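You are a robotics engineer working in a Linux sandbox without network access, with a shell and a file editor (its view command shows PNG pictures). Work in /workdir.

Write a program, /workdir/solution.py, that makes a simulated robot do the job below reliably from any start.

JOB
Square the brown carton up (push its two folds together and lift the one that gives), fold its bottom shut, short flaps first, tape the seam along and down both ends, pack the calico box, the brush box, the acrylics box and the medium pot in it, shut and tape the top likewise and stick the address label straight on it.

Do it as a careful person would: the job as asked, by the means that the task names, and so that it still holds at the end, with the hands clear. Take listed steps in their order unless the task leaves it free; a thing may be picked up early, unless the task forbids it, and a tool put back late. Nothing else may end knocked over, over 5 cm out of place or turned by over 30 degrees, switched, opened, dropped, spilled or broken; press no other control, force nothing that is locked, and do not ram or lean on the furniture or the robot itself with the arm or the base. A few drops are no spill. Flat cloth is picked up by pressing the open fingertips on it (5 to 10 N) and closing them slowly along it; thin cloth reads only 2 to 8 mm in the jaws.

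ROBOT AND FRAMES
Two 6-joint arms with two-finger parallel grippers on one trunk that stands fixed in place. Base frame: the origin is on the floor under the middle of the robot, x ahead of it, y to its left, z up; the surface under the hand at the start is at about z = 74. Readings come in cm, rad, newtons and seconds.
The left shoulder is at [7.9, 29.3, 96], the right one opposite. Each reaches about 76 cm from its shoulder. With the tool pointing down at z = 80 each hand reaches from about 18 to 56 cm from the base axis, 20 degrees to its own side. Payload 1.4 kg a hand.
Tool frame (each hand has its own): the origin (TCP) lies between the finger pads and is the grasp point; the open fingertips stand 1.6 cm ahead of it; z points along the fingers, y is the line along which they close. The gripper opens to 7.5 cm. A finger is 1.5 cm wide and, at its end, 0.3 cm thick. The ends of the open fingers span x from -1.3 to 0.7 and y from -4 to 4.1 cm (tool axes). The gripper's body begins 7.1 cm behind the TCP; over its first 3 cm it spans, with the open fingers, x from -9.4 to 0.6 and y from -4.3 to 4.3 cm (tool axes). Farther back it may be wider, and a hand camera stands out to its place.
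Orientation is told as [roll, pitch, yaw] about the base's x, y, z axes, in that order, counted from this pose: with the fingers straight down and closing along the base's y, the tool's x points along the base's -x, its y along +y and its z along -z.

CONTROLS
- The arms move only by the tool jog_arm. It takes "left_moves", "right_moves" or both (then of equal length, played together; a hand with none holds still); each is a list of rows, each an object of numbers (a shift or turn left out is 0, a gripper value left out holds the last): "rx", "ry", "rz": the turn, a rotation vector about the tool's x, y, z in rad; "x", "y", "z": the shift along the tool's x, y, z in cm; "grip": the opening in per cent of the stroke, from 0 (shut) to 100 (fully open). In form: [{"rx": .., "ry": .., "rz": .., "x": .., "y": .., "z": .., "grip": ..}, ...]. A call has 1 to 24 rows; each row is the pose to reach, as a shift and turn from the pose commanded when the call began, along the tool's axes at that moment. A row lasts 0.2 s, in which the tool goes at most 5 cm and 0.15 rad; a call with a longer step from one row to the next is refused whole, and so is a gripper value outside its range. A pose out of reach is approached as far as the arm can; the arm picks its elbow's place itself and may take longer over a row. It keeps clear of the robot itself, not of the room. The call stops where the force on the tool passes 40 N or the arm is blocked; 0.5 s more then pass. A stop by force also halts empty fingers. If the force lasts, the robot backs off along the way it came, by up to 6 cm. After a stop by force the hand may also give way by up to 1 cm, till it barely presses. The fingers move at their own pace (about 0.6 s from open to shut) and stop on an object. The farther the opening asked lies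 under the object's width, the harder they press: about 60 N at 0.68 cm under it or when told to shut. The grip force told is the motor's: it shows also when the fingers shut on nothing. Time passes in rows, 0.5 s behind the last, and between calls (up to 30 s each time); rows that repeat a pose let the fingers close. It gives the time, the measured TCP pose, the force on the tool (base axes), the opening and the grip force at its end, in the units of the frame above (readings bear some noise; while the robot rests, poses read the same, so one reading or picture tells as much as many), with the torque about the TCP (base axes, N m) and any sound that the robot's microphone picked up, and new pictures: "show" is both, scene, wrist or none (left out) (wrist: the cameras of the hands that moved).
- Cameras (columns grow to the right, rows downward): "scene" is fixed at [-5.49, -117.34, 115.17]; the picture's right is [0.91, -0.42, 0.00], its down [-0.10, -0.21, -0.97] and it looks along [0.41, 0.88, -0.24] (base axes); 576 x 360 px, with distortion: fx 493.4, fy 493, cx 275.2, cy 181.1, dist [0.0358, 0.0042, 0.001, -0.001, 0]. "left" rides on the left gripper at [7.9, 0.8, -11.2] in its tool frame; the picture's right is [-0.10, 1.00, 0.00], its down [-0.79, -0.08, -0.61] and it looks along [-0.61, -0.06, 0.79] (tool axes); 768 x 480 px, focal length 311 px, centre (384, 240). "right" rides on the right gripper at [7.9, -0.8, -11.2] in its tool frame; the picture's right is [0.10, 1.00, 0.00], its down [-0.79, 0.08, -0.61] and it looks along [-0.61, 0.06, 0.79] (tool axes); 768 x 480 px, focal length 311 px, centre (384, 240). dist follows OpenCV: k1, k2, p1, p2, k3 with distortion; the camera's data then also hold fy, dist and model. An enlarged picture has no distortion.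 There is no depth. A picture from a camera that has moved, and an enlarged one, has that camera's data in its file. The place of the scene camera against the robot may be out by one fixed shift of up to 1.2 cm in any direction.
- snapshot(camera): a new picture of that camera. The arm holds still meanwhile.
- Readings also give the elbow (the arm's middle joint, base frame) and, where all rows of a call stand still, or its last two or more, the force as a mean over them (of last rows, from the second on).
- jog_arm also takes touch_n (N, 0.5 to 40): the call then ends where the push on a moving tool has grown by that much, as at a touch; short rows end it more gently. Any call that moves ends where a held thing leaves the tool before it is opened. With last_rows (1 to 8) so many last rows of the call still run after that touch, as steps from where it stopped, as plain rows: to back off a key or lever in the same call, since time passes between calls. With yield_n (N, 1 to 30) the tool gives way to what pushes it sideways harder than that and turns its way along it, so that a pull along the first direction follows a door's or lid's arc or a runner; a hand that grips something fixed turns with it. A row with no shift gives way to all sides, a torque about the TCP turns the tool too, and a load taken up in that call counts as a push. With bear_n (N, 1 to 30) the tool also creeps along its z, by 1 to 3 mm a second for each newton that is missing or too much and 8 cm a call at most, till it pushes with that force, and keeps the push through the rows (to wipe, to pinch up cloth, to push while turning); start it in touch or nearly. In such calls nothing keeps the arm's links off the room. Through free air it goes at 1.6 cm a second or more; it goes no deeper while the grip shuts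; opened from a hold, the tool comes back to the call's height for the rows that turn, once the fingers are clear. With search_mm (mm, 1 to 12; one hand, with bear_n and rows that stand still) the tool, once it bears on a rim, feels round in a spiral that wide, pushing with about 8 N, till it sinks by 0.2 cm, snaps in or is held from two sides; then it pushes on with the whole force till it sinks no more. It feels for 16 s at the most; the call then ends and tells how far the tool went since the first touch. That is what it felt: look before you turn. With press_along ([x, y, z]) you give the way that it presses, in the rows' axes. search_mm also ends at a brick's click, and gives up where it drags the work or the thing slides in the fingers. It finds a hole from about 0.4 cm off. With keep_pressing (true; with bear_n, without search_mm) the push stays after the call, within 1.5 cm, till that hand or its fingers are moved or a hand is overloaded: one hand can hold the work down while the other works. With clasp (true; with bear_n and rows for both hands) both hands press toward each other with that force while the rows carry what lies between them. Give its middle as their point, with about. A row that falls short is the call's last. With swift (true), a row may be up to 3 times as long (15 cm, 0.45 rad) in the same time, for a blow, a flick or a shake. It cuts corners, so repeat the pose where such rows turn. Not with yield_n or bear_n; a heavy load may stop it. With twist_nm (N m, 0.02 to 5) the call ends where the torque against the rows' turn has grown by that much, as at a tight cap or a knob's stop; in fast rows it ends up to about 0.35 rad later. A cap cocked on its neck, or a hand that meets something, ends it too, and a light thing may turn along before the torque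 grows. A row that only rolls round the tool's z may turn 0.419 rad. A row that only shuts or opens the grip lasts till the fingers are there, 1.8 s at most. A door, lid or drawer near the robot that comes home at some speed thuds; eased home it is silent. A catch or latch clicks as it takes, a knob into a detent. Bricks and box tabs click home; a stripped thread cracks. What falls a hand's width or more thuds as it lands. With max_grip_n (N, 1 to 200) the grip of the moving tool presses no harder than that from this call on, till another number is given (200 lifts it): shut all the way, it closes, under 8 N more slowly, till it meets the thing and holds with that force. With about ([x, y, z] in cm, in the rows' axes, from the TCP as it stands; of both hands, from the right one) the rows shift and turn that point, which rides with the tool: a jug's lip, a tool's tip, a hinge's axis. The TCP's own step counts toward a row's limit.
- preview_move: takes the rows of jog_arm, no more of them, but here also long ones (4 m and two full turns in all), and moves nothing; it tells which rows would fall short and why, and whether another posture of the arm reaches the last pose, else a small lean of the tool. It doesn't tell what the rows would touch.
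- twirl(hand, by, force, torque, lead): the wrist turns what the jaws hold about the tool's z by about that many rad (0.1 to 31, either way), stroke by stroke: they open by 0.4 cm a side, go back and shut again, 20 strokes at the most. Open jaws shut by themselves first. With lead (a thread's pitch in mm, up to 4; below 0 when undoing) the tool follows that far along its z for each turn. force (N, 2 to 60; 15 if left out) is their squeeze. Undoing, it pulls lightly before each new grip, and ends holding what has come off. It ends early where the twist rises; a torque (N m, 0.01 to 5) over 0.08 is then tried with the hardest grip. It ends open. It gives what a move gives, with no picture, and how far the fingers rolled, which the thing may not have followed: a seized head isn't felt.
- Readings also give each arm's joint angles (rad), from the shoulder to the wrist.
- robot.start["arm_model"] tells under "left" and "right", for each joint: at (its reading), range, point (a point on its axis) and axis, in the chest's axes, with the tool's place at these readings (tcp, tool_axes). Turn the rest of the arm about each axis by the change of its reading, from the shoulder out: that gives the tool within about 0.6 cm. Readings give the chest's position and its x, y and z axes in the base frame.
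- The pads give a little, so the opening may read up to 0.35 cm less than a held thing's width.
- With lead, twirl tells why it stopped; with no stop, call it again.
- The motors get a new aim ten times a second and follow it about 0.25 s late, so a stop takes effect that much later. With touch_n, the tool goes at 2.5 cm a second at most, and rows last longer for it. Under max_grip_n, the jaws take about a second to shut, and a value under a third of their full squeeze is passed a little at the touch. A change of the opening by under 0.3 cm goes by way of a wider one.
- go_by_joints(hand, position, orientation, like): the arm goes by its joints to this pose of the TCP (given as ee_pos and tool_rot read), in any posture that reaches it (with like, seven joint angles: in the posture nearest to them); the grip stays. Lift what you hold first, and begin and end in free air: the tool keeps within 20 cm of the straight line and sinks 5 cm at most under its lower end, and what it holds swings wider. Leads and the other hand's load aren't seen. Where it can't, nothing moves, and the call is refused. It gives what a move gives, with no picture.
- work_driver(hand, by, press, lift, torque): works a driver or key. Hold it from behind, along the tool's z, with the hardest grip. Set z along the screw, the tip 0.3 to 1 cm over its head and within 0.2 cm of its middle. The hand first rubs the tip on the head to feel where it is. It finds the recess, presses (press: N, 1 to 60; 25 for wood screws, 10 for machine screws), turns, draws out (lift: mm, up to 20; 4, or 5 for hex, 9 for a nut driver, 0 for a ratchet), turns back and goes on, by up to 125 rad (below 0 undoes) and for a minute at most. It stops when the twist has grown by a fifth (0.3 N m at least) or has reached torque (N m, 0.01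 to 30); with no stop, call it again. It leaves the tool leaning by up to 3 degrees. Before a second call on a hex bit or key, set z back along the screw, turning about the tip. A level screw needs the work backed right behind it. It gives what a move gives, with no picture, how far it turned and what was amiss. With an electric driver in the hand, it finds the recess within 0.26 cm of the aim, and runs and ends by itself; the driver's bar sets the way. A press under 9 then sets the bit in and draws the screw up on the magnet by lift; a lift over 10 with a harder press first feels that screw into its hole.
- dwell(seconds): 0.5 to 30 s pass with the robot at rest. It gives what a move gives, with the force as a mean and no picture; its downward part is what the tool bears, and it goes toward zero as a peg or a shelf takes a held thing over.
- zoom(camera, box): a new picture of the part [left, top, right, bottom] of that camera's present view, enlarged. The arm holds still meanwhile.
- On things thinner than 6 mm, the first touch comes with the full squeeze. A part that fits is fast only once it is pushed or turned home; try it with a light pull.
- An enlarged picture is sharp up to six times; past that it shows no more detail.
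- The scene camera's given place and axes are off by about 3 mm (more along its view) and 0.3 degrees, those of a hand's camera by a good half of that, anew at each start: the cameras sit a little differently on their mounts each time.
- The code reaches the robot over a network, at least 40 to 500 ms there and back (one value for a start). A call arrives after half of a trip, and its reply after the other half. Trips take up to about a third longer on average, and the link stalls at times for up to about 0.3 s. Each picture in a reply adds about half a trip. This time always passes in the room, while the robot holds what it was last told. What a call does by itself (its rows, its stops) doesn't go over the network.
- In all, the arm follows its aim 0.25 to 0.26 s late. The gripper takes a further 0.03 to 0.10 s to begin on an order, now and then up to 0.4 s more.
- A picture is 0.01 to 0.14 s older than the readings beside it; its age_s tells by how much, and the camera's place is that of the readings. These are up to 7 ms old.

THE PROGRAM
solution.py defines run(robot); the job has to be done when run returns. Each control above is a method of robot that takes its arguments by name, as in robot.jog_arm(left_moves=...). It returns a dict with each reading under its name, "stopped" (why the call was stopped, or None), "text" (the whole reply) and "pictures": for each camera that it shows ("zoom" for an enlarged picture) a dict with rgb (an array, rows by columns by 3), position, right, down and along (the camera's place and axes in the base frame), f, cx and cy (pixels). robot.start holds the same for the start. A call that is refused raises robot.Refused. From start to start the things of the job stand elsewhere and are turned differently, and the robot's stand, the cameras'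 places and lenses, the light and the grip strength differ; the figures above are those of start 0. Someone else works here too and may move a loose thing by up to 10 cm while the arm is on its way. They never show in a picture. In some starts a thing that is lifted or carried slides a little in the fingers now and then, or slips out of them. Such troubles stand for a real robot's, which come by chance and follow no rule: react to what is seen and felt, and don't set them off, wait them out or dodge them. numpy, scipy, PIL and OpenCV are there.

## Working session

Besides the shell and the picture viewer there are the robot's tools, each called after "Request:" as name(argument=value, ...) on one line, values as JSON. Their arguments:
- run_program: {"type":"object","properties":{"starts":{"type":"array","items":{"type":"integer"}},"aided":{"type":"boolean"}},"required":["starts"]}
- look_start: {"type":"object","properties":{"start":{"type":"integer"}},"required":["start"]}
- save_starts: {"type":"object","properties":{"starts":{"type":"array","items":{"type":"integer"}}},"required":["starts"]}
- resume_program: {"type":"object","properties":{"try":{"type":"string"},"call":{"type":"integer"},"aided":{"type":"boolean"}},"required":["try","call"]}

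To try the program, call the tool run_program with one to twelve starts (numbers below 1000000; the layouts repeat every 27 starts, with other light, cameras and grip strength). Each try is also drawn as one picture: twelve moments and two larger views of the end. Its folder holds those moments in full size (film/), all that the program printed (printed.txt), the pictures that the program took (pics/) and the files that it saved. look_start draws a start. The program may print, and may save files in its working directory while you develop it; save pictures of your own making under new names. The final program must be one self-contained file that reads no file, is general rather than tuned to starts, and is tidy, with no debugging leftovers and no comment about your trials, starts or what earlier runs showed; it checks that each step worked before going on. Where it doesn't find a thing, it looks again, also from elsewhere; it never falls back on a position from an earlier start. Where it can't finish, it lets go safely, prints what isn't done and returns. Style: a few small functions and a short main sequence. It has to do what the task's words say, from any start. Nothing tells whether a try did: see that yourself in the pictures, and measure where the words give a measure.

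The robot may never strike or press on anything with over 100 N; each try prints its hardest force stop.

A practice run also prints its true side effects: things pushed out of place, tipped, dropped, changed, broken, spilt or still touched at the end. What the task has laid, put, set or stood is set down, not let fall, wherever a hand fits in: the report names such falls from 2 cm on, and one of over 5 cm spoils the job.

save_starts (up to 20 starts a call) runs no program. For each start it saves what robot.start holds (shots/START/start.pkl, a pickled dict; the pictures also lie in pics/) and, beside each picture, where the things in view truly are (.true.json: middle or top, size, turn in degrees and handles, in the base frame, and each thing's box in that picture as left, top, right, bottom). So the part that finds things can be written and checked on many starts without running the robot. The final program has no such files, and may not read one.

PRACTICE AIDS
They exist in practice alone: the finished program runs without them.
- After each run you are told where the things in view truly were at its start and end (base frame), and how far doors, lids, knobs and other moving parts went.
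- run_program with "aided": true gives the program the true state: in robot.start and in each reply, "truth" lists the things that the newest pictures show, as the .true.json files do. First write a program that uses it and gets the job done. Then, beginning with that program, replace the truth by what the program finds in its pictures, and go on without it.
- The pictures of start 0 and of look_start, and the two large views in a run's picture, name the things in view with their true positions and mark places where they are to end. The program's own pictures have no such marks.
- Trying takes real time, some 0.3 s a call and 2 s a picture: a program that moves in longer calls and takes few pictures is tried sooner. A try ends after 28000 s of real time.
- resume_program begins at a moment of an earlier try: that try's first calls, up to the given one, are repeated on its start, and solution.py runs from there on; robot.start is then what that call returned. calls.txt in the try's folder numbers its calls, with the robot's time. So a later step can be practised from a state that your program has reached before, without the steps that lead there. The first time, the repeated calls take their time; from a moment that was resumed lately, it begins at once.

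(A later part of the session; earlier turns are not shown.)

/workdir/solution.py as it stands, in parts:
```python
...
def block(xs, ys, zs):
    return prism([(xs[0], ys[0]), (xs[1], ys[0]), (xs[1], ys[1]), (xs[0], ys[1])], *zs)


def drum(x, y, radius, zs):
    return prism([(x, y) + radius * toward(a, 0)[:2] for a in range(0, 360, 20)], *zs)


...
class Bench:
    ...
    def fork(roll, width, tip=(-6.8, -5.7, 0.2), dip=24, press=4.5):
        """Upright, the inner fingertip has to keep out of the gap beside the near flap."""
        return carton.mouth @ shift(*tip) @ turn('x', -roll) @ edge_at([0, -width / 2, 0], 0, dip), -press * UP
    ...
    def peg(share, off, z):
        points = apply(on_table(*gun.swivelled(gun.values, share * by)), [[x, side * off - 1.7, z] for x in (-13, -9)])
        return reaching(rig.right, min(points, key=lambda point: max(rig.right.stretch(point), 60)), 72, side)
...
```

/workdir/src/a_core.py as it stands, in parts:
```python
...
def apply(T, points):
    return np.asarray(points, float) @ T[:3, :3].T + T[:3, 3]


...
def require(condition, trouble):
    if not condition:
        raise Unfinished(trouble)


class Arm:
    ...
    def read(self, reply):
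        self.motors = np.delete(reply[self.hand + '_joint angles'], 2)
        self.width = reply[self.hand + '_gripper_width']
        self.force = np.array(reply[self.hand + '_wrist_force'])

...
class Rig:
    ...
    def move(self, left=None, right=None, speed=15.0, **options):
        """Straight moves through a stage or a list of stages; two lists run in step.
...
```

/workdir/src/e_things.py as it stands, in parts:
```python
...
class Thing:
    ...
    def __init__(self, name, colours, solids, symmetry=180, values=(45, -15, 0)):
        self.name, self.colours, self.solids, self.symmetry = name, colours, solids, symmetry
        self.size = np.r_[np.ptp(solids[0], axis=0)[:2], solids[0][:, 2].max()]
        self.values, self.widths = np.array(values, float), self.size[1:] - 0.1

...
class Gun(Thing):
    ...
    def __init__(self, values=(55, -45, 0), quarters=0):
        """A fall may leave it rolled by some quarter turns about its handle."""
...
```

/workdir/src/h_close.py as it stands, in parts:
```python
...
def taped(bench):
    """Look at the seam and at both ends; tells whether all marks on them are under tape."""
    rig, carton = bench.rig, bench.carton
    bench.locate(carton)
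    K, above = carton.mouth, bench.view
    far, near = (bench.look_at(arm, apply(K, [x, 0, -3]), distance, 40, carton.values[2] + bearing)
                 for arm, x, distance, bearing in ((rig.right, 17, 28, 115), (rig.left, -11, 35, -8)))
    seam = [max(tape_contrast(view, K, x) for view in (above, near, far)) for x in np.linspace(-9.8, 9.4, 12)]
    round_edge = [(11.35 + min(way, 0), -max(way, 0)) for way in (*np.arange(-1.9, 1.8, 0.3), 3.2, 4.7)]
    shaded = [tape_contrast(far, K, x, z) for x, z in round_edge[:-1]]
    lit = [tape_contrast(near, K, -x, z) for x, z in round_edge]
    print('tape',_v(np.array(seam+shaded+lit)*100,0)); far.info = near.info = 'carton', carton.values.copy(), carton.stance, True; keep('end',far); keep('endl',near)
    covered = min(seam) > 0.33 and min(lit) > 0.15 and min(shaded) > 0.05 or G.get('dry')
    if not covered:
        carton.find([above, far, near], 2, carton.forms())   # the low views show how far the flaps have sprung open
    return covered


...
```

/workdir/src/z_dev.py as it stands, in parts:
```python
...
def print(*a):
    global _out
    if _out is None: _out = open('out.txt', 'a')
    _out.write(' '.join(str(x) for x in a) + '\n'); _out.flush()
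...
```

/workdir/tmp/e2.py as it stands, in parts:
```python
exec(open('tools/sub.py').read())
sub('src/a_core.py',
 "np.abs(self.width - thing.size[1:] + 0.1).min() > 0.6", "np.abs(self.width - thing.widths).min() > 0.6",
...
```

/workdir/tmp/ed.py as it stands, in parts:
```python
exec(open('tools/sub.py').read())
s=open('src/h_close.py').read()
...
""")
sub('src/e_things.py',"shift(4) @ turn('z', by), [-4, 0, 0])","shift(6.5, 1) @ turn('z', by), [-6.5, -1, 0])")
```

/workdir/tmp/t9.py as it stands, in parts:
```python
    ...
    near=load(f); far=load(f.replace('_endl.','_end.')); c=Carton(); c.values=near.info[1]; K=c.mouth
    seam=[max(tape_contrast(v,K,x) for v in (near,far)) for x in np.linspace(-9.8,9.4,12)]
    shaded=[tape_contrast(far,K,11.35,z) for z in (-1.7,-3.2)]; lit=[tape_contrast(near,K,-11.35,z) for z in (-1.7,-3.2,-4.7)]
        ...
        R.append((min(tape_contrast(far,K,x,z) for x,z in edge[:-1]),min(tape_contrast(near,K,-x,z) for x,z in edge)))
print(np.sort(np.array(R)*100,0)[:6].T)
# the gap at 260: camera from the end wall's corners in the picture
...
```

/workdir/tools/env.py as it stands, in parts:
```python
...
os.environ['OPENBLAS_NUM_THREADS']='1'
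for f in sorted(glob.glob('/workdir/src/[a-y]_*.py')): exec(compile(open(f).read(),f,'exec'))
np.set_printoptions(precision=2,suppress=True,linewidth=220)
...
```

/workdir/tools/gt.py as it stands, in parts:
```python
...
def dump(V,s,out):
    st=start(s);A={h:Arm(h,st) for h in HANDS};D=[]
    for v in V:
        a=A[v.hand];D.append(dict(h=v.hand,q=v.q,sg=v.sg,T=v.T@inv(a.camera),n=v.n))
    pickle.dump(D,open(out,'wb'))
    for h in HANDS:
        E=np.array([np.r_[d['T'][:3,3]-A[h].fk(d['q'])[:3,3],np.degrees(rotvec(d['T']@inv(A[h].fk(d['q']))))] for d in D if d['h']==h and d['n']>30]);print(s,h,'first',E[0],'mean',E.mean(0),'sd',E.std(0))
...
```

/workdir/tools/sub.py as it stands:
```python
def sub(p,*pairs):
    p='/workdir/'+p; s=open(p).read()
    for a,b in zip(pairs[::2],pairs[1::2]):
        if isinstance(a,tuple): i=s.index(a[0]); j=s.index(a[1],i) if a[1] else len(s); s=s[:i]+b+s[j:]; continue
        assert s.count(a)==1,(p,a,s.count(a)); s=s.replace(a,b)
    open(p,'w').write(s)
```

View /workdir/tmp/ta.png

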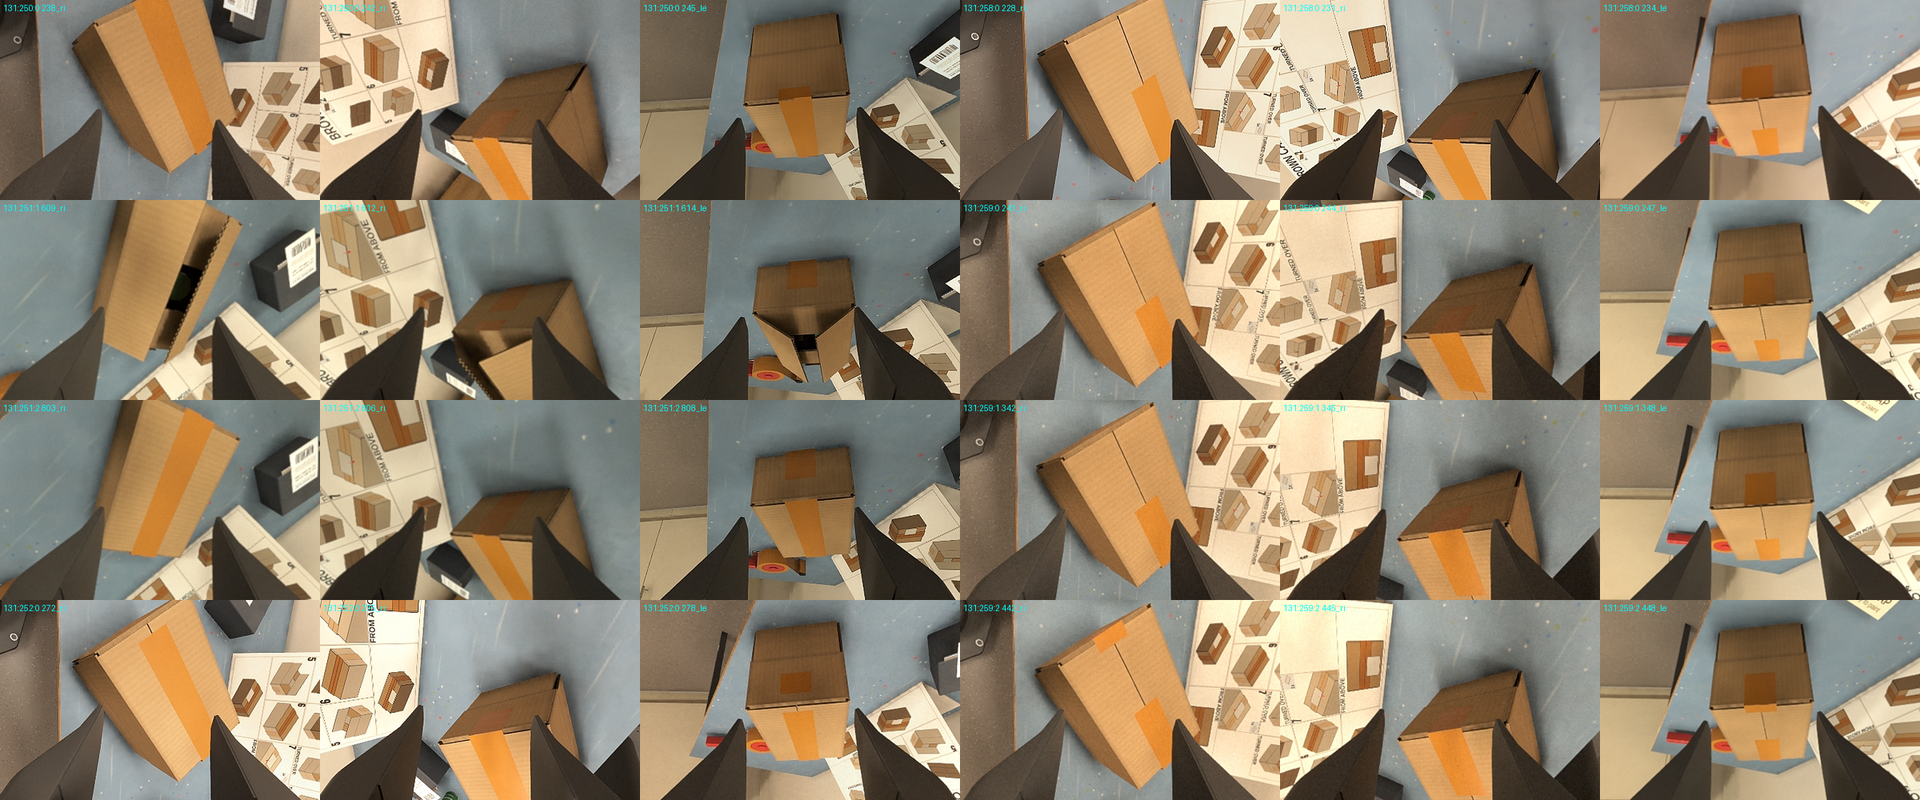

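```bash
cd /workdir && sed -i 's/np.linspace(-9.8, 9.4, 12)/np.linspace(-9.8, 9.4, 34)/' src/h_close.py && sed -i 's/np.linspace(-9.8,9.4,12)/np.linspace(-9.8,9.4,34)/; s/^print(np.sort/print(len(R),np.sort/' tmp/t9.py && python3 tmp/t9.py | head -2; ./final; awk 'length>120{print NR": "$0}' solution.py; tail -62 solution.py; grep -n "#" solution.py | grep -v -- "-----" | cut -c1-150 | sed 's/.*#/#/' | tr '\n' ' '
```

```text
89 [[ 6.51  7.54  8.25  8.64  8.84  8.85]
 [21.71 24.06 25.87 25.99 26.78 27.15]]
2122 lines; longest 129 ; over 120: 11
117:     finger = [[x, width / 2 + y, z] for back, y, z in ((-1, 0.3, 1.6), (-2.9, 0.8, -2), (-6, 1.4, -4.5), (-9.4, 2.1, -7))
342:             interruptions += np.clip(float(short[1]) / 3, 0.3, 1) ** 2 if short else bool(stopped) + 3 * ('force' in stopped)
344:             require(interruptions < 10 and (strained or re.search('^$|left the tool|out of reach|force', stopped)), stopped)
423:                     arm.lead = np.where(miss * arm.lead < 0.8 * np.abs(miss) * LEAD, 0.8 * np.sign(miss) * LEAD, arm.lead)
855:         super().__init__('tape gun', ['red', 'tape'][:1 + quarters], [apply(self.rest, part) for part in [handle] + shown],
861:                                                     drum(3.7, 1.0, 5.3, (0, 5.8)), block((6, 15.4), (-6.3, -1), (0, 5.4)))]
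1563:     rig.move([fork(30, 5, tip, 14, 0) for tip in ((-7.7, -1.4, 2.7), (-14, -1.4, 2.7), (-14, -1.4, 9))], speed=9, hold=0)
1598:     require(np.all(np.abs(tip - [0, -3.2, 0.35]) < [10, 3.7, 1]) and carton.flaps[RIGHT] > 75, 'the flaps are not held shut')
1687:     rig.move(right=[peg(0, 4.8, 2), *(peg(s, 2, 2) for s in np.linspace(0, 1, 11)), peg(1, 4.8, 2), peg(1, 4.8, 7)], speed=7)
2031:         grasp, laying = (hand_at(FREE, toward(bearing, d), toward(bearing + side, 0)) for d in (dip, max(33 + bearing / 1.8, 4)))
2033:         if all(bench.rig.left.ik(T)[1] > 0.02 and bench.clearance(apply(T, hull(3)), bench.label) > 1.2 for T in way[:4]):
    rig.move(held(-3, 1.6), grips=dict(left=1.6), hold=2)
    rig.move([held(-3, 1.6) @ shift(z=-back) for back in (2.5, 7)], speed=4)
    for x in (0, -3, 3):
        rig.move(right=[(rig.right.fk(rig.right.goal), FREE), shift(z=1.5) @ rig.right.fk(rig.right.goal),
                        dab(x, 1.8), dab(x, 0.3), dab(x, 0.3, 7)], speed=8, hold=2)
    rig.move(right=[dab(3, 0.3), dab(3, 4)])


def label_skew(bench):
    """By how many degrees the label lies askew on the carton's top; None if it is not there."""
    C, bearing = bench.locate(bench.carton), bench.carton.values[2]
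    label = Thing('stuck label', ['white'], [block((-4.5, 4.5), (-3, 3), (10.25, 10.35))],
                  values=(*apply(C, [-1.5, 4, 0])[:2], bearing))
    found = label.find([bench.view], 5) and np.all(np.abs(inv(C) @ label.pose)[:2, 3] < (8, 6))
    return abs(wrap(label.values[2] - bearing, 180)) if found else None


def stick_label(bench):
    if (skew := label_skew(bench)) is None:
        lay_label(bench, peel_label(bench))
        skew = label_skew(bench)
    require(skew is not None, 'the label is not on the carton')
    require(skew < 8, 'the label is askew')


# ---------------------------------------------------------------- the job

JOB = {'make room': make_room,
       'square the carton up': square_up,
       'fold and tape its bottom': lambda bench: close_carton(bench, BOTTOM_UP),
       'turn it over': turn_over,
       'pack the goods': pack_goods,
       'fold and tape its top': lambda bench: close_carton(bench, UPRIGHT),
       'stick the label on': stick_label}


def persevere(bench, step):
    """Do a step; after a mishap, free the hands, look again and go on. Tells whether it got done."""
    for attempt in range(8):
        try:
            if attempt:
                bench.locate(bench.carton, bench.carton.forms(), looks=2)
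            step(bench)
            return True
        except (Unfinished, bench.rig.robot.Refused) as mishap:
            print(f'Mishap: {mishap}.')
            free_hands(bench)
    return False


def run(robot):
    undone = list(JOB)
    try:
        bench = Bench(Rig(robot))
        while undone and persevere(bench, JOB[undone[0]]):
            undone.pop(0)
        if not persevere(bench, put_gun_back):
            undone.append('put the tape gun back')
        bench.travel(**PARK)
    except (Unfinished, robot.Refused) as trouble:
        print(f'Stopped: {trouble}.')
    print(f'Not done: {", ".join(undone)}.' if undone else 'The carton is packed, taped and labelled.')
# how far each motor trails its aim # how far each link can trail its motor # N cm per rad # the end of the fingers' straight edge # the gripper's own colour # log red and blue over green, and log brightness, against the gripper # cream in the hand's shadow # where the right hand takes it best # whether a short flap has met a long one # the stance in which all four flaps have been bent in # the soft arms trail # its weight does not swing it past the turn # a hold on a long flap that passes over the upright near flap # one that keeps clear of the other long flap when both are half shut # a short one lets the soft wrist slide off # the two left fingers set its end square # held too lightly, a stiff carton slides instead # the gun's weight bends the wrist aside # from the left elbow # the carton may slide # the low views show how far the flaps have sprung open # side, height and the hand's tilt 
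```

```bash
cd /workdir && cp solution.py tmp/before.py && python3 - <<'E'
import glob
def brk(line_start, at, col=None, opener=None):
    for f in glob.glob('src/[a-y]_*.py'):
        L=open(f).read().split('\n')
        for i,l in enumerate(L):
            if len(l)>120 and l.lstrip().startswith(line_start) and at in l:
                k=l.index(at); c=l.index(opener)+len(opener)
                L[i]=l[:k].rstrip()+'\n'+' '*c+l[k:]; open(f,'w').write('\n'.join(L)); return
    print('missing',line_start)
brk('finger = [[x, width','for back, y, z',opener='finger = [')
brk('require(interruptions < 10',"stopped)\0",opener='require(') if 0 else None
brk("super().__init__('tape gun'",'[apply(self.rest',opener='__init__(')
brk('drum(3.7, 1.0, 5.3, (0, 5.8))','block((6',opener=' '*52)
brk('rig.move([fork(30, 5','speed=9',opener='rig.move(')
brk('require(np.all(np.abs(tip',"'the flaps are not",opener='require(')
brk('rig.move(right=[peg(0, 4.8','speed=7',opener='rig.move(')
brk('grasp, laying = (hand_at','for d in',opener='laying = (')
exec(open('tools/sub.py').read())
sub('src/e_things.py',"[handle] + shown],\n                         360, values)","[handle] + shown], 360, values)")
sub('src/a_core.py',"force', stopped)), stopped)","force', stopped)),\n                    stopped)")
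sub('src/a_core.py',"interruptions += np.clip(float(short[1]) / 3, 0.3, 1) ** 2 if short else bool(stopped) + 3 * ('force' in stopped)","interruptions += (np.clip(float(short[1]) / 3, 0.3, 1) ** 2 if short\n                              else bool(stopped) + 3 * ('force' in stopped))")
sub('src/i_pack.py',"bench.label) > 1.2 for T in way[:4]):","bench.label) > 1.2\n               for T in way[:4]):")
E
./final && python3 -c "
import ast
print(ast.dump(ast.parse(open('solution.py').read()))==ast.dump(ast.parse(open('tmp/before.py').read())))
import solution"; grep -n "^def taped" -A17 solution.py; cp solution.py bak/solution_132.py; cp -r src bak/src_132
```

```text
2131 lines; longest 122 ; over 120: 1
True
1913:def taped(bench):
1914-    """Look at the seam and at both ends; tells whether all marks on them are under tape."""
1915-    rig, carton = bench.rig, bench.carton
1916-    bench.locate(carton)
1917-    K, above = carton.mouth, bench.view
1918-    far, near = (bench.look_at(arm, apply(K, [x, 0, -3]), distance, 40, carton.values[2] + bearing)
1919-                 for arm, x, distance, bearing in ((rig.right, 17, 28, 115), (rig.left, -11, 35, -8)))
1920-    seam = [max(tape_contrast(view, K, x) for view in (above, near, far)) for x in np.linspace(-9.8, 9.4, 34)]
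1921-    round_edge = [(11.35 + min(way, 0), -max(way, 0)) for way in (*np.arange(-1.9, 1.8, 0.3), 3.2, 4.7)]
1922-    shaded = [tape_contrast(far, K, x, z) for x, z in round_edge[:-1]]
1923-    lit = [tape_contrast(near, K, -x, z) for x, z in round_edge]
1924-    covered = min(seam) > 0.33 and min(lit) > 0.15 and min(shaded) > 0.05
1925-    if not covered:
1926-        carton.find([above, far, near], 2, carton.forms())   # the low views show how far the flaps have sprung open
1927-    return covered
1928-
1929-
1930-def close_carton(bench, stance):
```

Request:
run_program(starts=[261,262,263,264,265,266,267,268,269,270,271,272])

```text
start 261: the program ran to its end; ended at 1399 s after 587 calls; force stops 0; side effects: none; picture: runs/132_start261/film.png
truly, at the start (base frame, cm): brown carton middle [51.6, -11.8, 74.2], turned -82.0 degrees; calico box middle [40.8, 7.6, 75.8], turned 15.0 degrees; brown carton inside top [47.4, -12.4, 81.8], turned -82.0 degrees; brush box middle [40.0, 13.5, 75.0], turned 18.0 degrees; acrylics box middle [36.2, 29.7, 75.7], turned 10.0 degrees; medium pot middle [50.9, 29.8, 75.9], turned -145.0 degrees; address label middle [59.9, 23.6, 81.5], turned -57.0 degrees; used flat brush middle [25.1, 61.2, 84.6], turned -45.0 degrees; used round brush middle [24.1, 60.9, 84.1], turned -45.0 degrees; used filbert brush middle [25.2, 62.4, 83.6], turned -45.0 degrees; brown brush pot middle [23.3, 62.9, 80.2], turned -45.0 degrees; brown carton left bottom flap middle [42.9, -9.5, 74.8], turned to 0.0 degrees (shut 90.0, open 0.0); brown carton front bottom flap middle [43.0, -13.0, 74.2], turned to 0.0 degrees (shut 90.0, open 0.0); brown carton left wall middle [51.1, -8.3, 74.8], turned to 2.0 degrees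 (shut 90.0, open 0.0); brown carton back bottom flap middle [45.1, -27.9, 75.1], turned to 0.0 degrees (shut 90.0, open 0.0); brown carton right bottom flap middle [46.0, -31.3, 74.4], turned to -0.0 degrees (shut 90.0, open 0.0)
truly, at the end (base frame, cm): address label middle [50.5, -12.0, 84.0], turned -129.0 degrees; used round brush middle [24.1, 60.9, 84.1], turned -45.0 degrees; used flat brush middle [25.1, 61.2, 84.6], turned -45.0 degrees; brown carton back top flap middle [46.1, -19.3, 83.8], turned to 89.9 degrees (shut 90.0, open 0.0); brown carton back wall middle [43.7, -22.2, 79.0], turned to 89.3 degrees (shut 90.0, open 0.0); used filbert brush middle [25.2, 62.4, 83.6], turned -45.0 degrees; brown carton right top flap middle [54.4, -21.2, 83.4], turned to 89.8 degrees (shut 90.0, open 0.0); brown brush pot middle [23.3, 62.9, 80.2], turned -45.0 degrees; brown carton front top flap middle [51.3, -13.5, 83.8], turned to 90.1 degrees (shut 90.0, open 0.0); brown carton back bottom flap middle [46.1, -19.3, 74.2], turned to 90.0 degrees (shut 90.0, open 0.0); brown carton right wall middle [57.2, -23.7, 79.0], turned to 90.7 degrees (shut 90.0, open 0.0)
truly, parts that move: brown carton left bottom flap turns from 90 (shut) to 0 (open) degrees: 0 at the start, 0 to 113.5 on the way, 89.7 at the end; brown carton front bottom flap turns from 90 (shut) to 0 (open) degrees: 0 at the start, 0 to 90.3 on the way, 90 at the end; brown carton left wall turns from 90 (shut) to 0 (open) degrees: 2 at the start, 2 to 135 on the way, 90.7 at the end; brown carton back bottom flap turns from 90 (shut) to 0 (open) degrees: 0 at the start, 0 to 90 on the way, 90 at the end; brown carton right bottom flap turns from 90 (shut) to 0 (open) degrees: -0 at the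 start, -0 to 116.1 on the way, 89.7 at the end; brown carton back wall turns from 90 (shut) to 0 (open) degrees: 178 at the start, 45 to 178 on the way, 89.3 at the end; brown carton left top flap turns from 90 (shut) to 0 (open) degrees: 0 at the start, -1.5 to 112.7 on the way, 89.8 at the end; brown carton front top flap turns from 90 (shut) to 0 (open) degrees: 0 at the start, -0.3 to 90.3 on the way, 90.1 at the end
Mishap: the flaps are not held shut.
The carton is packed, taped and labelled.

start 262: the program ran to its end; ended at 346 s after 109 calls; force stops 0; side effects: none; picture: runs/132_start262/film.png
truly, at the start (base frame, cm): calico box middle [46.7, -3.1, 75.8], turned -16.0 degrees; brown carton inside top [32.3, -17.9, 81.8], turned -131.0 degrees; brush box middle [43.9, 5.3, 75.0], turned -22.0 degrees; acrylics box middle [46.5, 22.8, 75.7], turned 96.0 degrees; medium pot middle [57.5, 8.1, 75.9], turned -144.0 degrees; address label middle [65.8, -2.7, 81.5], turned -140.0 degrees; brown carton front bottom flap middle [28.9, -15.0, 74.2], turned to 0.0 degrees (shut 90.0, open 0.0); brown carton left bottom flap middle [31.5, -12.6, 74.8], turned to 0.0 degrees (shut 90.0, open 0.0); brown carton left wall middle [37.8, -18.0, 74.8], turned to 2.0 degrees (shut 90.0, open 0.0); brown carton back bottom flap middle [19.1, -26.4, 75.1], turned to 0.0 degrees (shut 90.0, open 0.0); brown carton back wall middle [25.7, -32.0, 75.1], turned to 178.0 degrees (shut 90.0, open 0.0); brown carton left top flap middle [44.0, -23.4, 74.8], turned to 0.0 degrees (shut 90.0, open 0.0); brown carton front top flap middle [42.0, -26.3, 74.2], turned to 0.0 degrees (shut 90.0, open 0.0); brown carton right wall middle [23.4, -34.7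, 74.4], turned to 2.0 degrees (shut 90.0, open 0.0); brown carton back top flap middle [32.2, -37.7, 75.1], turned to 0.0 degrees (shut 90.0, open 0.0); brown carton right top flap middle [29.6, -40.1, 74.4], turned to -0.0 degrees (shut 90.0, open 0.0)
truly, at the end (base frame, cm): brown carton middle [35.5, -20.7, 74.2], turned -131.0 degrees; calico box middle [59.5, 18.4, 75.8], turned -31.0 degrees; brown carton inside top [32.3, -17.9, 81.8], turned -131.0 degrees; brush box middle [43.9, 5.3, 75.0], turned -22.0 degrees; acrylics box middle [46.5, 22.8, 75.7], turned 96.0 degrees; medium pot middle [57.5, 8.1, 75.9], turned -144.0 degrees; address label middle [65.8, -2.7, 81.5], turned -140.0 degrees; brown carton back top flap middle [32.2, -37.7, 75.1], turned to 0.0 degrees (shut 90.0, open 0.0); brown carton right top flap middle [29.6, -40.1, 74.4], turned to -0.0 degrees (shut 90.0, open 0.0); brown carton back wall middle [25.7, -32.0, 75.1], turned to 178.0 degrees (shut 90.0, open 0.0); red tape gun middle [20.9, -52.3, 76.9], turned -24.0 degrees; brown carton right wall middle [23.4, -34.7, 74.4], turned to 2.0 degrees (shut 90.0, open 0.0); brown carton back bottom flap middle [19.1, -26.4, 75.1], turned to 0.0 degrees (shut 90.0, open 0.0); brown carton front top flap middle [42.0, -26.3, 74.2], turned to 0.0 degrees (shut 90.0, open 0.0); brown carton left top flap middle [44.0, -23.4, 74.8], turned to 0.0 degrees (shut 90.0, open 0.0); brown carton left wall middle [37.8, -18.0, 74.8], turned to 2.0 degrees (shut 90.0, open 0.0)
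truly, parts that move: brown carton front bottom flap turns from 90 (shut) to 0 (open) degrees: 0 at the start, 0 to 0 on the way, 0 at the end; brown carton left bottom flap turns from 90 (shut) to 0 (open) degrees: 0 at the start, 0 to 0 on the way, 0 at the end; brown carton left wall turns from 90 (shut) to 0 (open) degrees: 2 at the start, 2 to 2 on the way, 2 at the end; brown carton back bottom flap turns from 90 (shut) to 0 (open) degrees: 0 at the start, 0 to 0 on the way, 0 at the end; brown carton back wall turns from 90 (shut) to 0 (open) degrees: 178 at the start, 178 to 178 on the way, 178 at the end; brown carton left top flap turns from 90 (shut) to 0 (open) degrees: 0 at the start, 0 to 0 on the way, 0 at the end; brown carton front top flap turns from 90 (shut) to 0 (open) degrees: 0 at the start, 0 to 0 on the way, 0 at the end; brown carton right wall turns from 90 (shut) to 0 (open) degrees: 2 at the start, 2 to 2 on the way, 2 at the end
Mishap: the brush box cannot be moved out of the way.
Mishap: the brush box cannot be moved out of the way.
Mishap: the brush box cannot be moved out of the way.
Mishap: the brush box cannot be moved out of the way.
Mishap: the brush box cannot be moved out of the way.
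Mishap: the brush box cannot be moved out of the way.
Mishap: the brush box cannot be moved out of the way.
Mishap: the brush box cannot be moved out of the way.
Not done: make room, square the carton up, fold and tape its bottom, turn it over, pack the goods, fold and tape its top, stick the label on.

start 263: the program ran to its end; ended at 1383 s after 585 calls; force stops 0; side effects: none; picture: runs/132_start263/film.png
truly, at the start (base frame, cm): calico box middle [43.7, -6.7, 75.8], turned 16.0 degrees; brown carton inside top [47.4, -23.8, 81.8], turned -74.0 degrees; brush box middle [41.8, 0.1, 75.0], turned 16.0 degrees; acrylics box middle [35.9, 6.2, 75.7], turned 16.0 degrees; medium pot middle [43.7, 17.7, 75.9], turned -92.0 degrees; address label middle [59.6, 4.1, 81.5], turned -74.0 degrees; used flat brush middle [25.1, 47.0, 84.6], turned -45.0 degrees; used round brush middle [24.1, 46.7, 84.1], turned -45.0 degrees; used filbert brush middle [25.2, 48.2, 83.6], turned -45.0 degrees; brown brush pot middle [23.3, 48.8, 80.2], turned -45.0 degrees; brown carton left bottom flap middle [42.5, -21.6, 74.8], turned to 0.0 degrees (shut 90.0, open 0.0); brown carton front bottom flap middle [43.1, -25.0, 74.2], turned to 0.0 degrees (shut 90.0, open 0.0); brown carton left wall middle [50.4, -19.3, 74.8], turned to 2.0 degrees (shut 90.0, open 0.0); brown carton back bottom flap middle [47.2, -39.5, 75.1], turned to 0.0 degrees (shut 90.0, open 0.0); brown carton right bottom flap middle [48.6, -42.7, 74.4], turned to -0.0 degrees (shut 90.0, open 0.0); brown carton back wall middle [55.5, -37.1, 75.1], turned to 178.0 degrees (shut 90.0, open 0.0)
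truly, at the end (base frame, cm): brown carton middle [54.2, -10.6, 79.0], turned -39.0 degrees; address label middle [50.1, -12.6, 84.0], turned -129.0 degrees; used round brush middle [24.1, 46.7, 84.1], turned -45.0 degrees; used flat brush middle [25.1, 47.0, 84.6], turned -45.0 degrees; used filbert brush middle [25.2, 48.2, 83.6], turned -45.0 degrees; brown brush pot middle [23.3, 48.8, 80.2], turned -45.0 degrees; brown carton back top flap middle [46.5, -19.3, 83.8], turned to 90.0 degrees (shut 90.0, open 0.0); brown carton back wall middle [44.1, -22.2, 79.0], turned to 88.3 degrees (shut 90.0, open 0.0); brown carton left top flap middle [43.3, -11.9, 83.4], turned to 90.0 degrees (shut 90.0, open 0.0); brown carton right top flap middle [54.9, -21.0, 83.4], turned to 90.0 degrees (shut 90.0, open 0.0); brown carton back bottom flap middle [46.5, -19.3, 74.2], turned to 90.0 degrees (shut 90.0, open 0.0); brown carton left wall middle [40.4, -9.4, 79.0], turned to 91.7 degrees (shut 90.0, open 0.0); brown carton front top flap middle [51.8, -13.6, 83.8], turned to 90.3 degrees (shut 90.0, open 0.0); brown carton right wall middle [57.8, -23.5, 79.0], turned to 91.7 degrees (shut 90.0, open 0.0)
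truly, parts that move: brown carton left bottom flap turns from 90 (shut) to 0 (open) degrees: 0 at the start, 0 to 111.5 on the way, 89.7 at the end; brown carton front bottom flap turns from 90 (shut) to 0 (open) degrees: 0 at the start, 0 to 90.3 on the way, 90 at the end; brown carton left wall turns from 90 (shut) to 0 (open) degrees: 2 at the start, 2 to 135 on the way, 91.7 at the end; brown carton back bottom flap turns from 90 (shut) to 0 (open) degrees: 0 at the start, -1.2 to 90.3 on the way, 90 at the end; brown carton right bottom flap turns from 90 (shut) to 0 (open) degrees: -0 at the start, -0 to 120.2 on the way, 89.7 at the end; brown carton back wall turns from 90 (shut) to 0 (open) degrees: 178 at the start, 45 to 178 on the way, 88.3 at the end; brown carton left top flap turns from 90 (shut) to 0 (open) degrees: 0 at the start, -1.3 to 109.8 on the way, 90 at the end; brown carton front top flap turns from 90 (shut) to 0 (open) degrees: 0 at the start, -0.4 to 90.3 on the way, 90.3 at the end
The carton is packed, taped and labelled.

start 264: the program ran to its end; ended at 2292 s after 968 calls; force stops 1, the hardest at 40 N; side effects: none; picture: runs/132_start264/film.png
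truly, at the start (base frame, cm): brown carton middle [55.7, -25.7, 74.2], turned -101.0 degrees; calico box middle [48.5, -4.5, 75.8], turned 14.0 degrees; brown carton inside top [51.6, -24.9, 81.8], turned -101.0 degrees; brush box middle [38.9, -0.8, 75.0], turned 51.0 degrees; acrylics box middle [40.0, 19.8, 75.7], turned 151.0 degrees; medium pot middle [49.1, 13.1, 75.9], turned 107.0 degrees; address label middle [58.5, 6.9, 81.5], turned -76.0 degrees; used flat brush middle [25.1, 47.0, 84.6], turned -45.0 degrees; used round brush middle [24.1, 46.7, 84.1], turned -45.0 degrees; used filbert brush middle [25.2, 48.2, 83.6], turned -45.0 degrees; brown brush pot middle [23.3, 48.8, 80.2], turned -45.0 degrees; brown carton front bottom flap middle [47.2, -24.0, 74.2], turned to 0.0 degrees (shut 90.0, open 0.0); brown carton left bottom flap middle [48.3, -20.6, 74.8], turned to 0.0 degrees (shut 90.0, open 0.0); brown carton back bottom flap middle [44.3, -38.7, 75.1], turned to 0.0 degrees (shut 90.0, open 0.0); brown carton right bottom flap middle [44.0, -42.2, 74.4], turned to -0.0 degrees (shut 90.0, open 0.0); brown carton left wall middle [56.4, -22.2, 74.8], turned to 2.0 degrees (shut 90.0, open 0.0)
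truly, at the end (base frame, cm): brown carton middle [53.9, -12.5, 79.0], turned -38.0 degrees; address label middle [50.0, -14.2, 84.0], turned -129.0 degrees; used round brush middle [24.1, 46.7, 84.1], turned -45.0 degrees; used flat brush middle [25.0, 47.1, 84.5], turned -48.0 degrees; brown brush pot middle [23.3, 48.8, 80.2], turned -45.0 degrees; brown carton back top flap middle [46.4, -21.3, 83.8], turned to 89.9 degrees (shut 90.0, open 0.0); brown carton back wall middle [44.1, -24.3, 79.0], turned to 87.7 degrees (shut 90.0, open 0.0); brown carton left top flap middle [43.1, -14.1, 83.4], turned to 89.9 degrees (shut 90.0, open 0.0); brown carton right top flap middle [54.9, -22.8, 83.4], turned to 89.9 degrees (shut 90.0, open 0.0); brown carton left wall middle [40.1, -11.6, 79.0], turned to 92.3 degrees (shut 90.0, open 0.0); brown carton front top flap middle [51.6, -15.6, 83.8], turned to 90.2 degrees (shut 90.0, open 0.0); brown carton back bottom flap middle [46.4, -21.3, 74.2], turned to 90.0 degrees (shut 90.0, open 0.0); brown carton right wall middle [57.9, -25.3, 79.0], turned to 92.3 degrees (shut 90.0, open 0.0)
truly, parts that move: brown carton front bottom flap turns from 90 (shut) to 0 (open) degrees: 0 at the start, -0.3 to 90.3 on the way, 90 at the end; brown carton left bottom flap turns from 90 (shut) to 0 (open) degrees: 0 at the start, -8.2 to 114.8 on the way, 89.7 at the end; brown carton back bottom flap turns from 90 (shut) to 0 (open) degrees: 0 at the start, -2 to 90.3 on the way, 90 at the end; brown carton right bottom flap turns from 90 (shut) to 0 (open) degrees: -0 at the start, -0 to 115.7 on the way, 89.7 at the end; brown carton left wall turns from 90 (shut) to 0 (open) degrees: 2 at the start, 2 to 135 on the way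, 92.3 at the end; brown carton left top flap turns from 90 (shut) to 0 (open) degrees: 0 at the start, -1.5 to 100.2 on the way, 89.9 at the end; brown carton back wall turns from 90 (shut) to 0 (open) degrees: 178 at the start, 45 to 178 on the way, 87.7 at the end; brown carton right wall turns from 90 (shut) to 0 (open) degrees: 2 at the start, 2 to 135 on the way, 92.3 at the end
Mishap: the tape gun is no longer where it was.
Mishap: the acrylics box is no longer where it was.
Mishap: the tape gun is not in the fingers.
Mishap: the tape does not cover the seam and both ends.
Mishap: the tape does not cover the seam and both ends.
Mishap: the tape does not cover the seam and both ends.
Mishap: the tape gun is not in the fingers.
The carton is packed, taped and labelled.

start 265: the program ran to its end; ended at 2395 s after 1028 calls; force stops 0; side effects: none; picture: runs/132_start265/film.png
truly, at the start (base frame, cm): brown carton middle [47.9, -12.1, 74.2], turned -74.0 degrees; calico box middle [40.2, 3.9, 75.8], turned 16.0 degrees; brown carton inside top [43.8, -13.2, 81.8], turned -74.0 degrees; brush box middle [38.2, 10.7, 75.0], turned 16.0 degrees; acrylics box middle [27.9, 18.3, 75.7], turned -150.0 degrees; medium pot middle [46.8, 27.6, 75.9], turned 43.0 degrees; address label middle [56.1, 14.7, 81.5], turned -74.0 degrees; brown carton left bottom flap middle [39.0, -11.0, 74.8], turned to 0.0 degrees (shut 90.0, open 0.0); brown carton front bottom flap middle [39.6, -14.4, 74.2], turned to 0.0 degrees (shut 90.0, open 0.0); brown carton left wall middle [46.9, -8.7, 74.8], turned to 2.0 degrees (shut 90.0, open 0.0); brown carton back bottom flap middle [43.7, -28.8, 75.1], turned to 0.0 degrees (shut 90.0, open 0.0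); label feeder middle [59.8, 15.8, 77.7], turned -74.0 degrees; brown carton left top flap middle [54.8, -6.4, 74.8], turned to 0.0 degrees (shut 90.0, open 0.0); brown carton right bottom flap middle [45.1, -32.1, 74.4], turned to -0.0 degrees (shut 90.0, open 0.0); brown carton back wall middle [52.0, -26.5, 75.1], turned to 178.0 degrees (shut 90.0, open 0.0); brown carton front top flap middle [56.2, -9.7, 74.2], turned to 0.0 degrees (shut 90.0, open 0.0)
truly, at the end (base frame, cm): brown carton middle [51.5, -10.9, 79.0], turned -46.0 degrees; calico box middle [42.3, -18.9, 76.5], turned -48.0 degrees; brush box middle [43.4, -20.5, 79.3], turned -48.0 degrees; address label middle [56.1, 14.7, 81.5], turned -74.0 degrees; brown carton back top flap middle [42.6, -19.5, 86.1], turned to 52.1 degrees (shut 90.0, open 0.0); brown carton back wall middle [40.4, -21.5, 79.0], turned to 89.9 degrees (shut 90.0, open 0.0); brown carton right top flap middle [51.1, -21.5, 83.6], turned to 87.2 degrees (shut 90.0, open 0.0); brown brush pot middle [19.8, 59.4, 80.2], turned -45.0 degrees; brown carton left top flap middle [40.8, -10.9, 83.6], turned to 87.3 degrees (shut 90.0, open 0.0); brown carton front top flap middle [49.3, -13.0, 86.2], turned to 51.4 degrees (shut 90.0, open 0.0); brown carton right wall middle [53.7, -24.3, 79.0], turned to 90.1 degrees (shut 90.0, open 0.0); brown carton back bottom flap middle [43.1, -18.9, 74.2], turned to 90.0 degrees (shut 90.0, open 0.0); brown carton left wall middle [38.2, -8.2, 79.0], turned to 90.1 degrees (shut 90.0, open 0.0)
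truly, parts that move: brown carton left bottom flap turns from 90 (shut) to 0 (open) degrees: 0 at the start, 0 to 111.1 on the way, 89.7 at the end; brown carton front bottom flap turns from 90 (shut) to 0 (open) degrees: 0 at the start, 0 to 90.3 on the way, 90 at the end; brown carton left wall turns from 90 (shut) to 0 (open) degrees: 2 at the start, 2 to 135 on the way, 90.1 at the end; brown carton back bottom flap turns from 90 (shut) to 0 (open) degrees: 0 at the start, 0 to 90.3 on the way, 90 at the end; brown carton left top flap turns from 90 (shut) to 0 (open) degrees: 0 at the start, 0 to 107.5 on the way, 87.3 at the end; brown carton right bottom flap turns from 90 (shut) to 0 (open) degrees: -0 at the start, -0 to 113 on the way, 89.7 at the end; brown carton back wall turns from 90 (shut) to 0 (open) degrees: 178 at the start, 45 to 178 on the way, 89.9 at the end; brown carton front top flap turns from 90 (shut) to 0 (open) degrees: 0 at the start, -1.3 to 89.2 on the way, 51.4 at the end
Mishap: the tape gun is not in the fingers.
Mishap: the tape does not cover the seam and both ends.
Mishap: the tape does not cover the seam and both ends.
Mishap: the tape does not cover the seam and both ends.
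Mishap: the tape does not cover the seam and both ends.
Mishap: the tape does not cover the seam and both ends.
Mishap: the tape does not cover the seam and both ends.
Mishap: the tape does not cover the seam and both ends.
Not done: fold and tape its top, stick the label on.

start 266: the program ran to its end; ended at 1370 s after 568 calls; force stops 0; side effects: none; picture: runs/132_start266/film.png
truly, at the start (base frame, cm): brown carton middle [44.7, -17.0, 74.2], turned -91.0 degrees; calico box middle [35.4, 1.9, 75.8], turned 21.0 degrees; brown carton inside top [40.4, -16.9, 81.8], turned -91.0 degrees; brush box middle [34.4, 5.6, 75.0], turned 20.0 degrees; acrylics box middle [27.8, 24.9, 75.7], turned -142.0 degrees; medium pot middle [41.0, 21.2, 75.9], turned 159.0 degrees; address label middle [52.0, 16.1, 81.5], turned -72.0 degrees; used flat brush middle [18.0, 54.1, 84.6], turned -45.0 degrees; used round brush middle [17.0, 53.8, 84.1], turned -45.0 degrees; used filbert brush middle [18.1, 55.3, 83.6], turned -45.0 degrees; brown carton left bottom flap middle [36.4, -13.4, 74.8], turned to 0.0 degrees (shut 90.0, open 0.0); brown carton front bottom flap middle [36.0, -16.9, 74.2], turned to 0.0 degrees (shut 90.0, open 0.0); brown brush pot middle [16.2, 55.9, 80.2], turned -45.0 degrees; brown carton left wall middle [44.7, -13.4, 74.8], turned to 2.0 degrees (shut 90.0, open 0.0); brown carton back bottom flap middle [35.9, -31.9, 75.1], turned to 0.0 degrees (shut 90.0, open 0.0); brown carton left top flap middle [52.9, -13.5, 74.8], turned to 0.0 degrees (shut 90.0, open 0.0)
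truly, at the end (base frame, cm): brown carton middle [54.3, -12.5, 79.0], turned -35.0 degrees; address label middle [51.1, -13.5, 84.0], turned -126.0 degrees; used round brush middle [17.0, 53.8, 84.1], turned -45.0 degrees; used flat brush middle [18.0, 54.1, 84.6], turned -45.0 degrees; used filbert brush middle [18.1, 55.3, 83.6], turned -45.0 degrees; brown carton back top flap middle [47.4, -21.7, 83.8], turned to 89.8 degrees (shut 90.0, open 0.0); brown carton back wall middle [45.2, -24.9, 79.0], turned to 88.8 degrees (shut 90.0, open 0.0); brown carton left top flap middle [43.7, -14.5, 83.4], turned to 89.7 degrees (shut 90.0, open 0.0); brown brush pot middle [16.2, 55.9, 80.2], turned -45.0 degrees; brown carton right top flap middle [55.8, -22.9, 83.4], turned to 89.7 degrees (shut 90.0, open 0.0); brown carton left wall middle [40.6, -12.2, 79.0], turned to 91.2 degrees (shut 90.0, open 0.0); brown carton front top flap middle [52.1, -15.6, 83.9], turned to 89.1 degrees (shut 90.0, open 0.0); brown carton back bottom flap middle [47.4, -21.7, 74.2], turned to 90.0 degrees (shut 90.0, open 0.0); brown carton right wall middle [58.8, -25.1, 79.0], turned to 91.2 degrees (shut 90.0, open 0.0); red tape gun middle [57.7, -53.1, 76.9], turned 21.0 degrees
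truly, parts that move: brown carton left bottom flap turns from 90 (shut) to 0 (open) degrees: 0 at the start, 0 to 106.7 on the way, 89.7 at the end; brown carton front bottom flap turns from 90 (shut) to 0 (open) degrees: 0 at the start, 0 to 90.3 on the way, 90 at the end; brown carton left wall turns from 90 (shut) to 0 (open) degrees: 2 at the start, 2 to 135 on the way, 91.2 at the end; brown carton back bottom flap turns from 90 (shut) to 0 (open) degrees: 0 at the start, -1.3 to 90.2 on the way, 90 at the end; brown carton left top flap turns from 90 (shut) to 0 (open) degrees: 0 at the start, 0 to 106.5 on the way, 89.7 at the end; brown carton front top flap turns from 90 (shut) to 0 (open) degrees: 0 at the start, -0.7 to 89.1 on the way, 89.1 at the end; brown carton back wall turns from 90 (shut) to 0 (open) degrees: 178 at the start, 45 to 178 on the way, 88.8 at the end; brown carton right bottom flap turns from 90 (shut) to 0 (open) degrees: -0 at the start, -0 to 115.8 on the way, 89.7 at the end
Mishap: the carton is not to be found.
Mishap: the medium pot is no longer where it was.
The carton is packed, taped and labelled.

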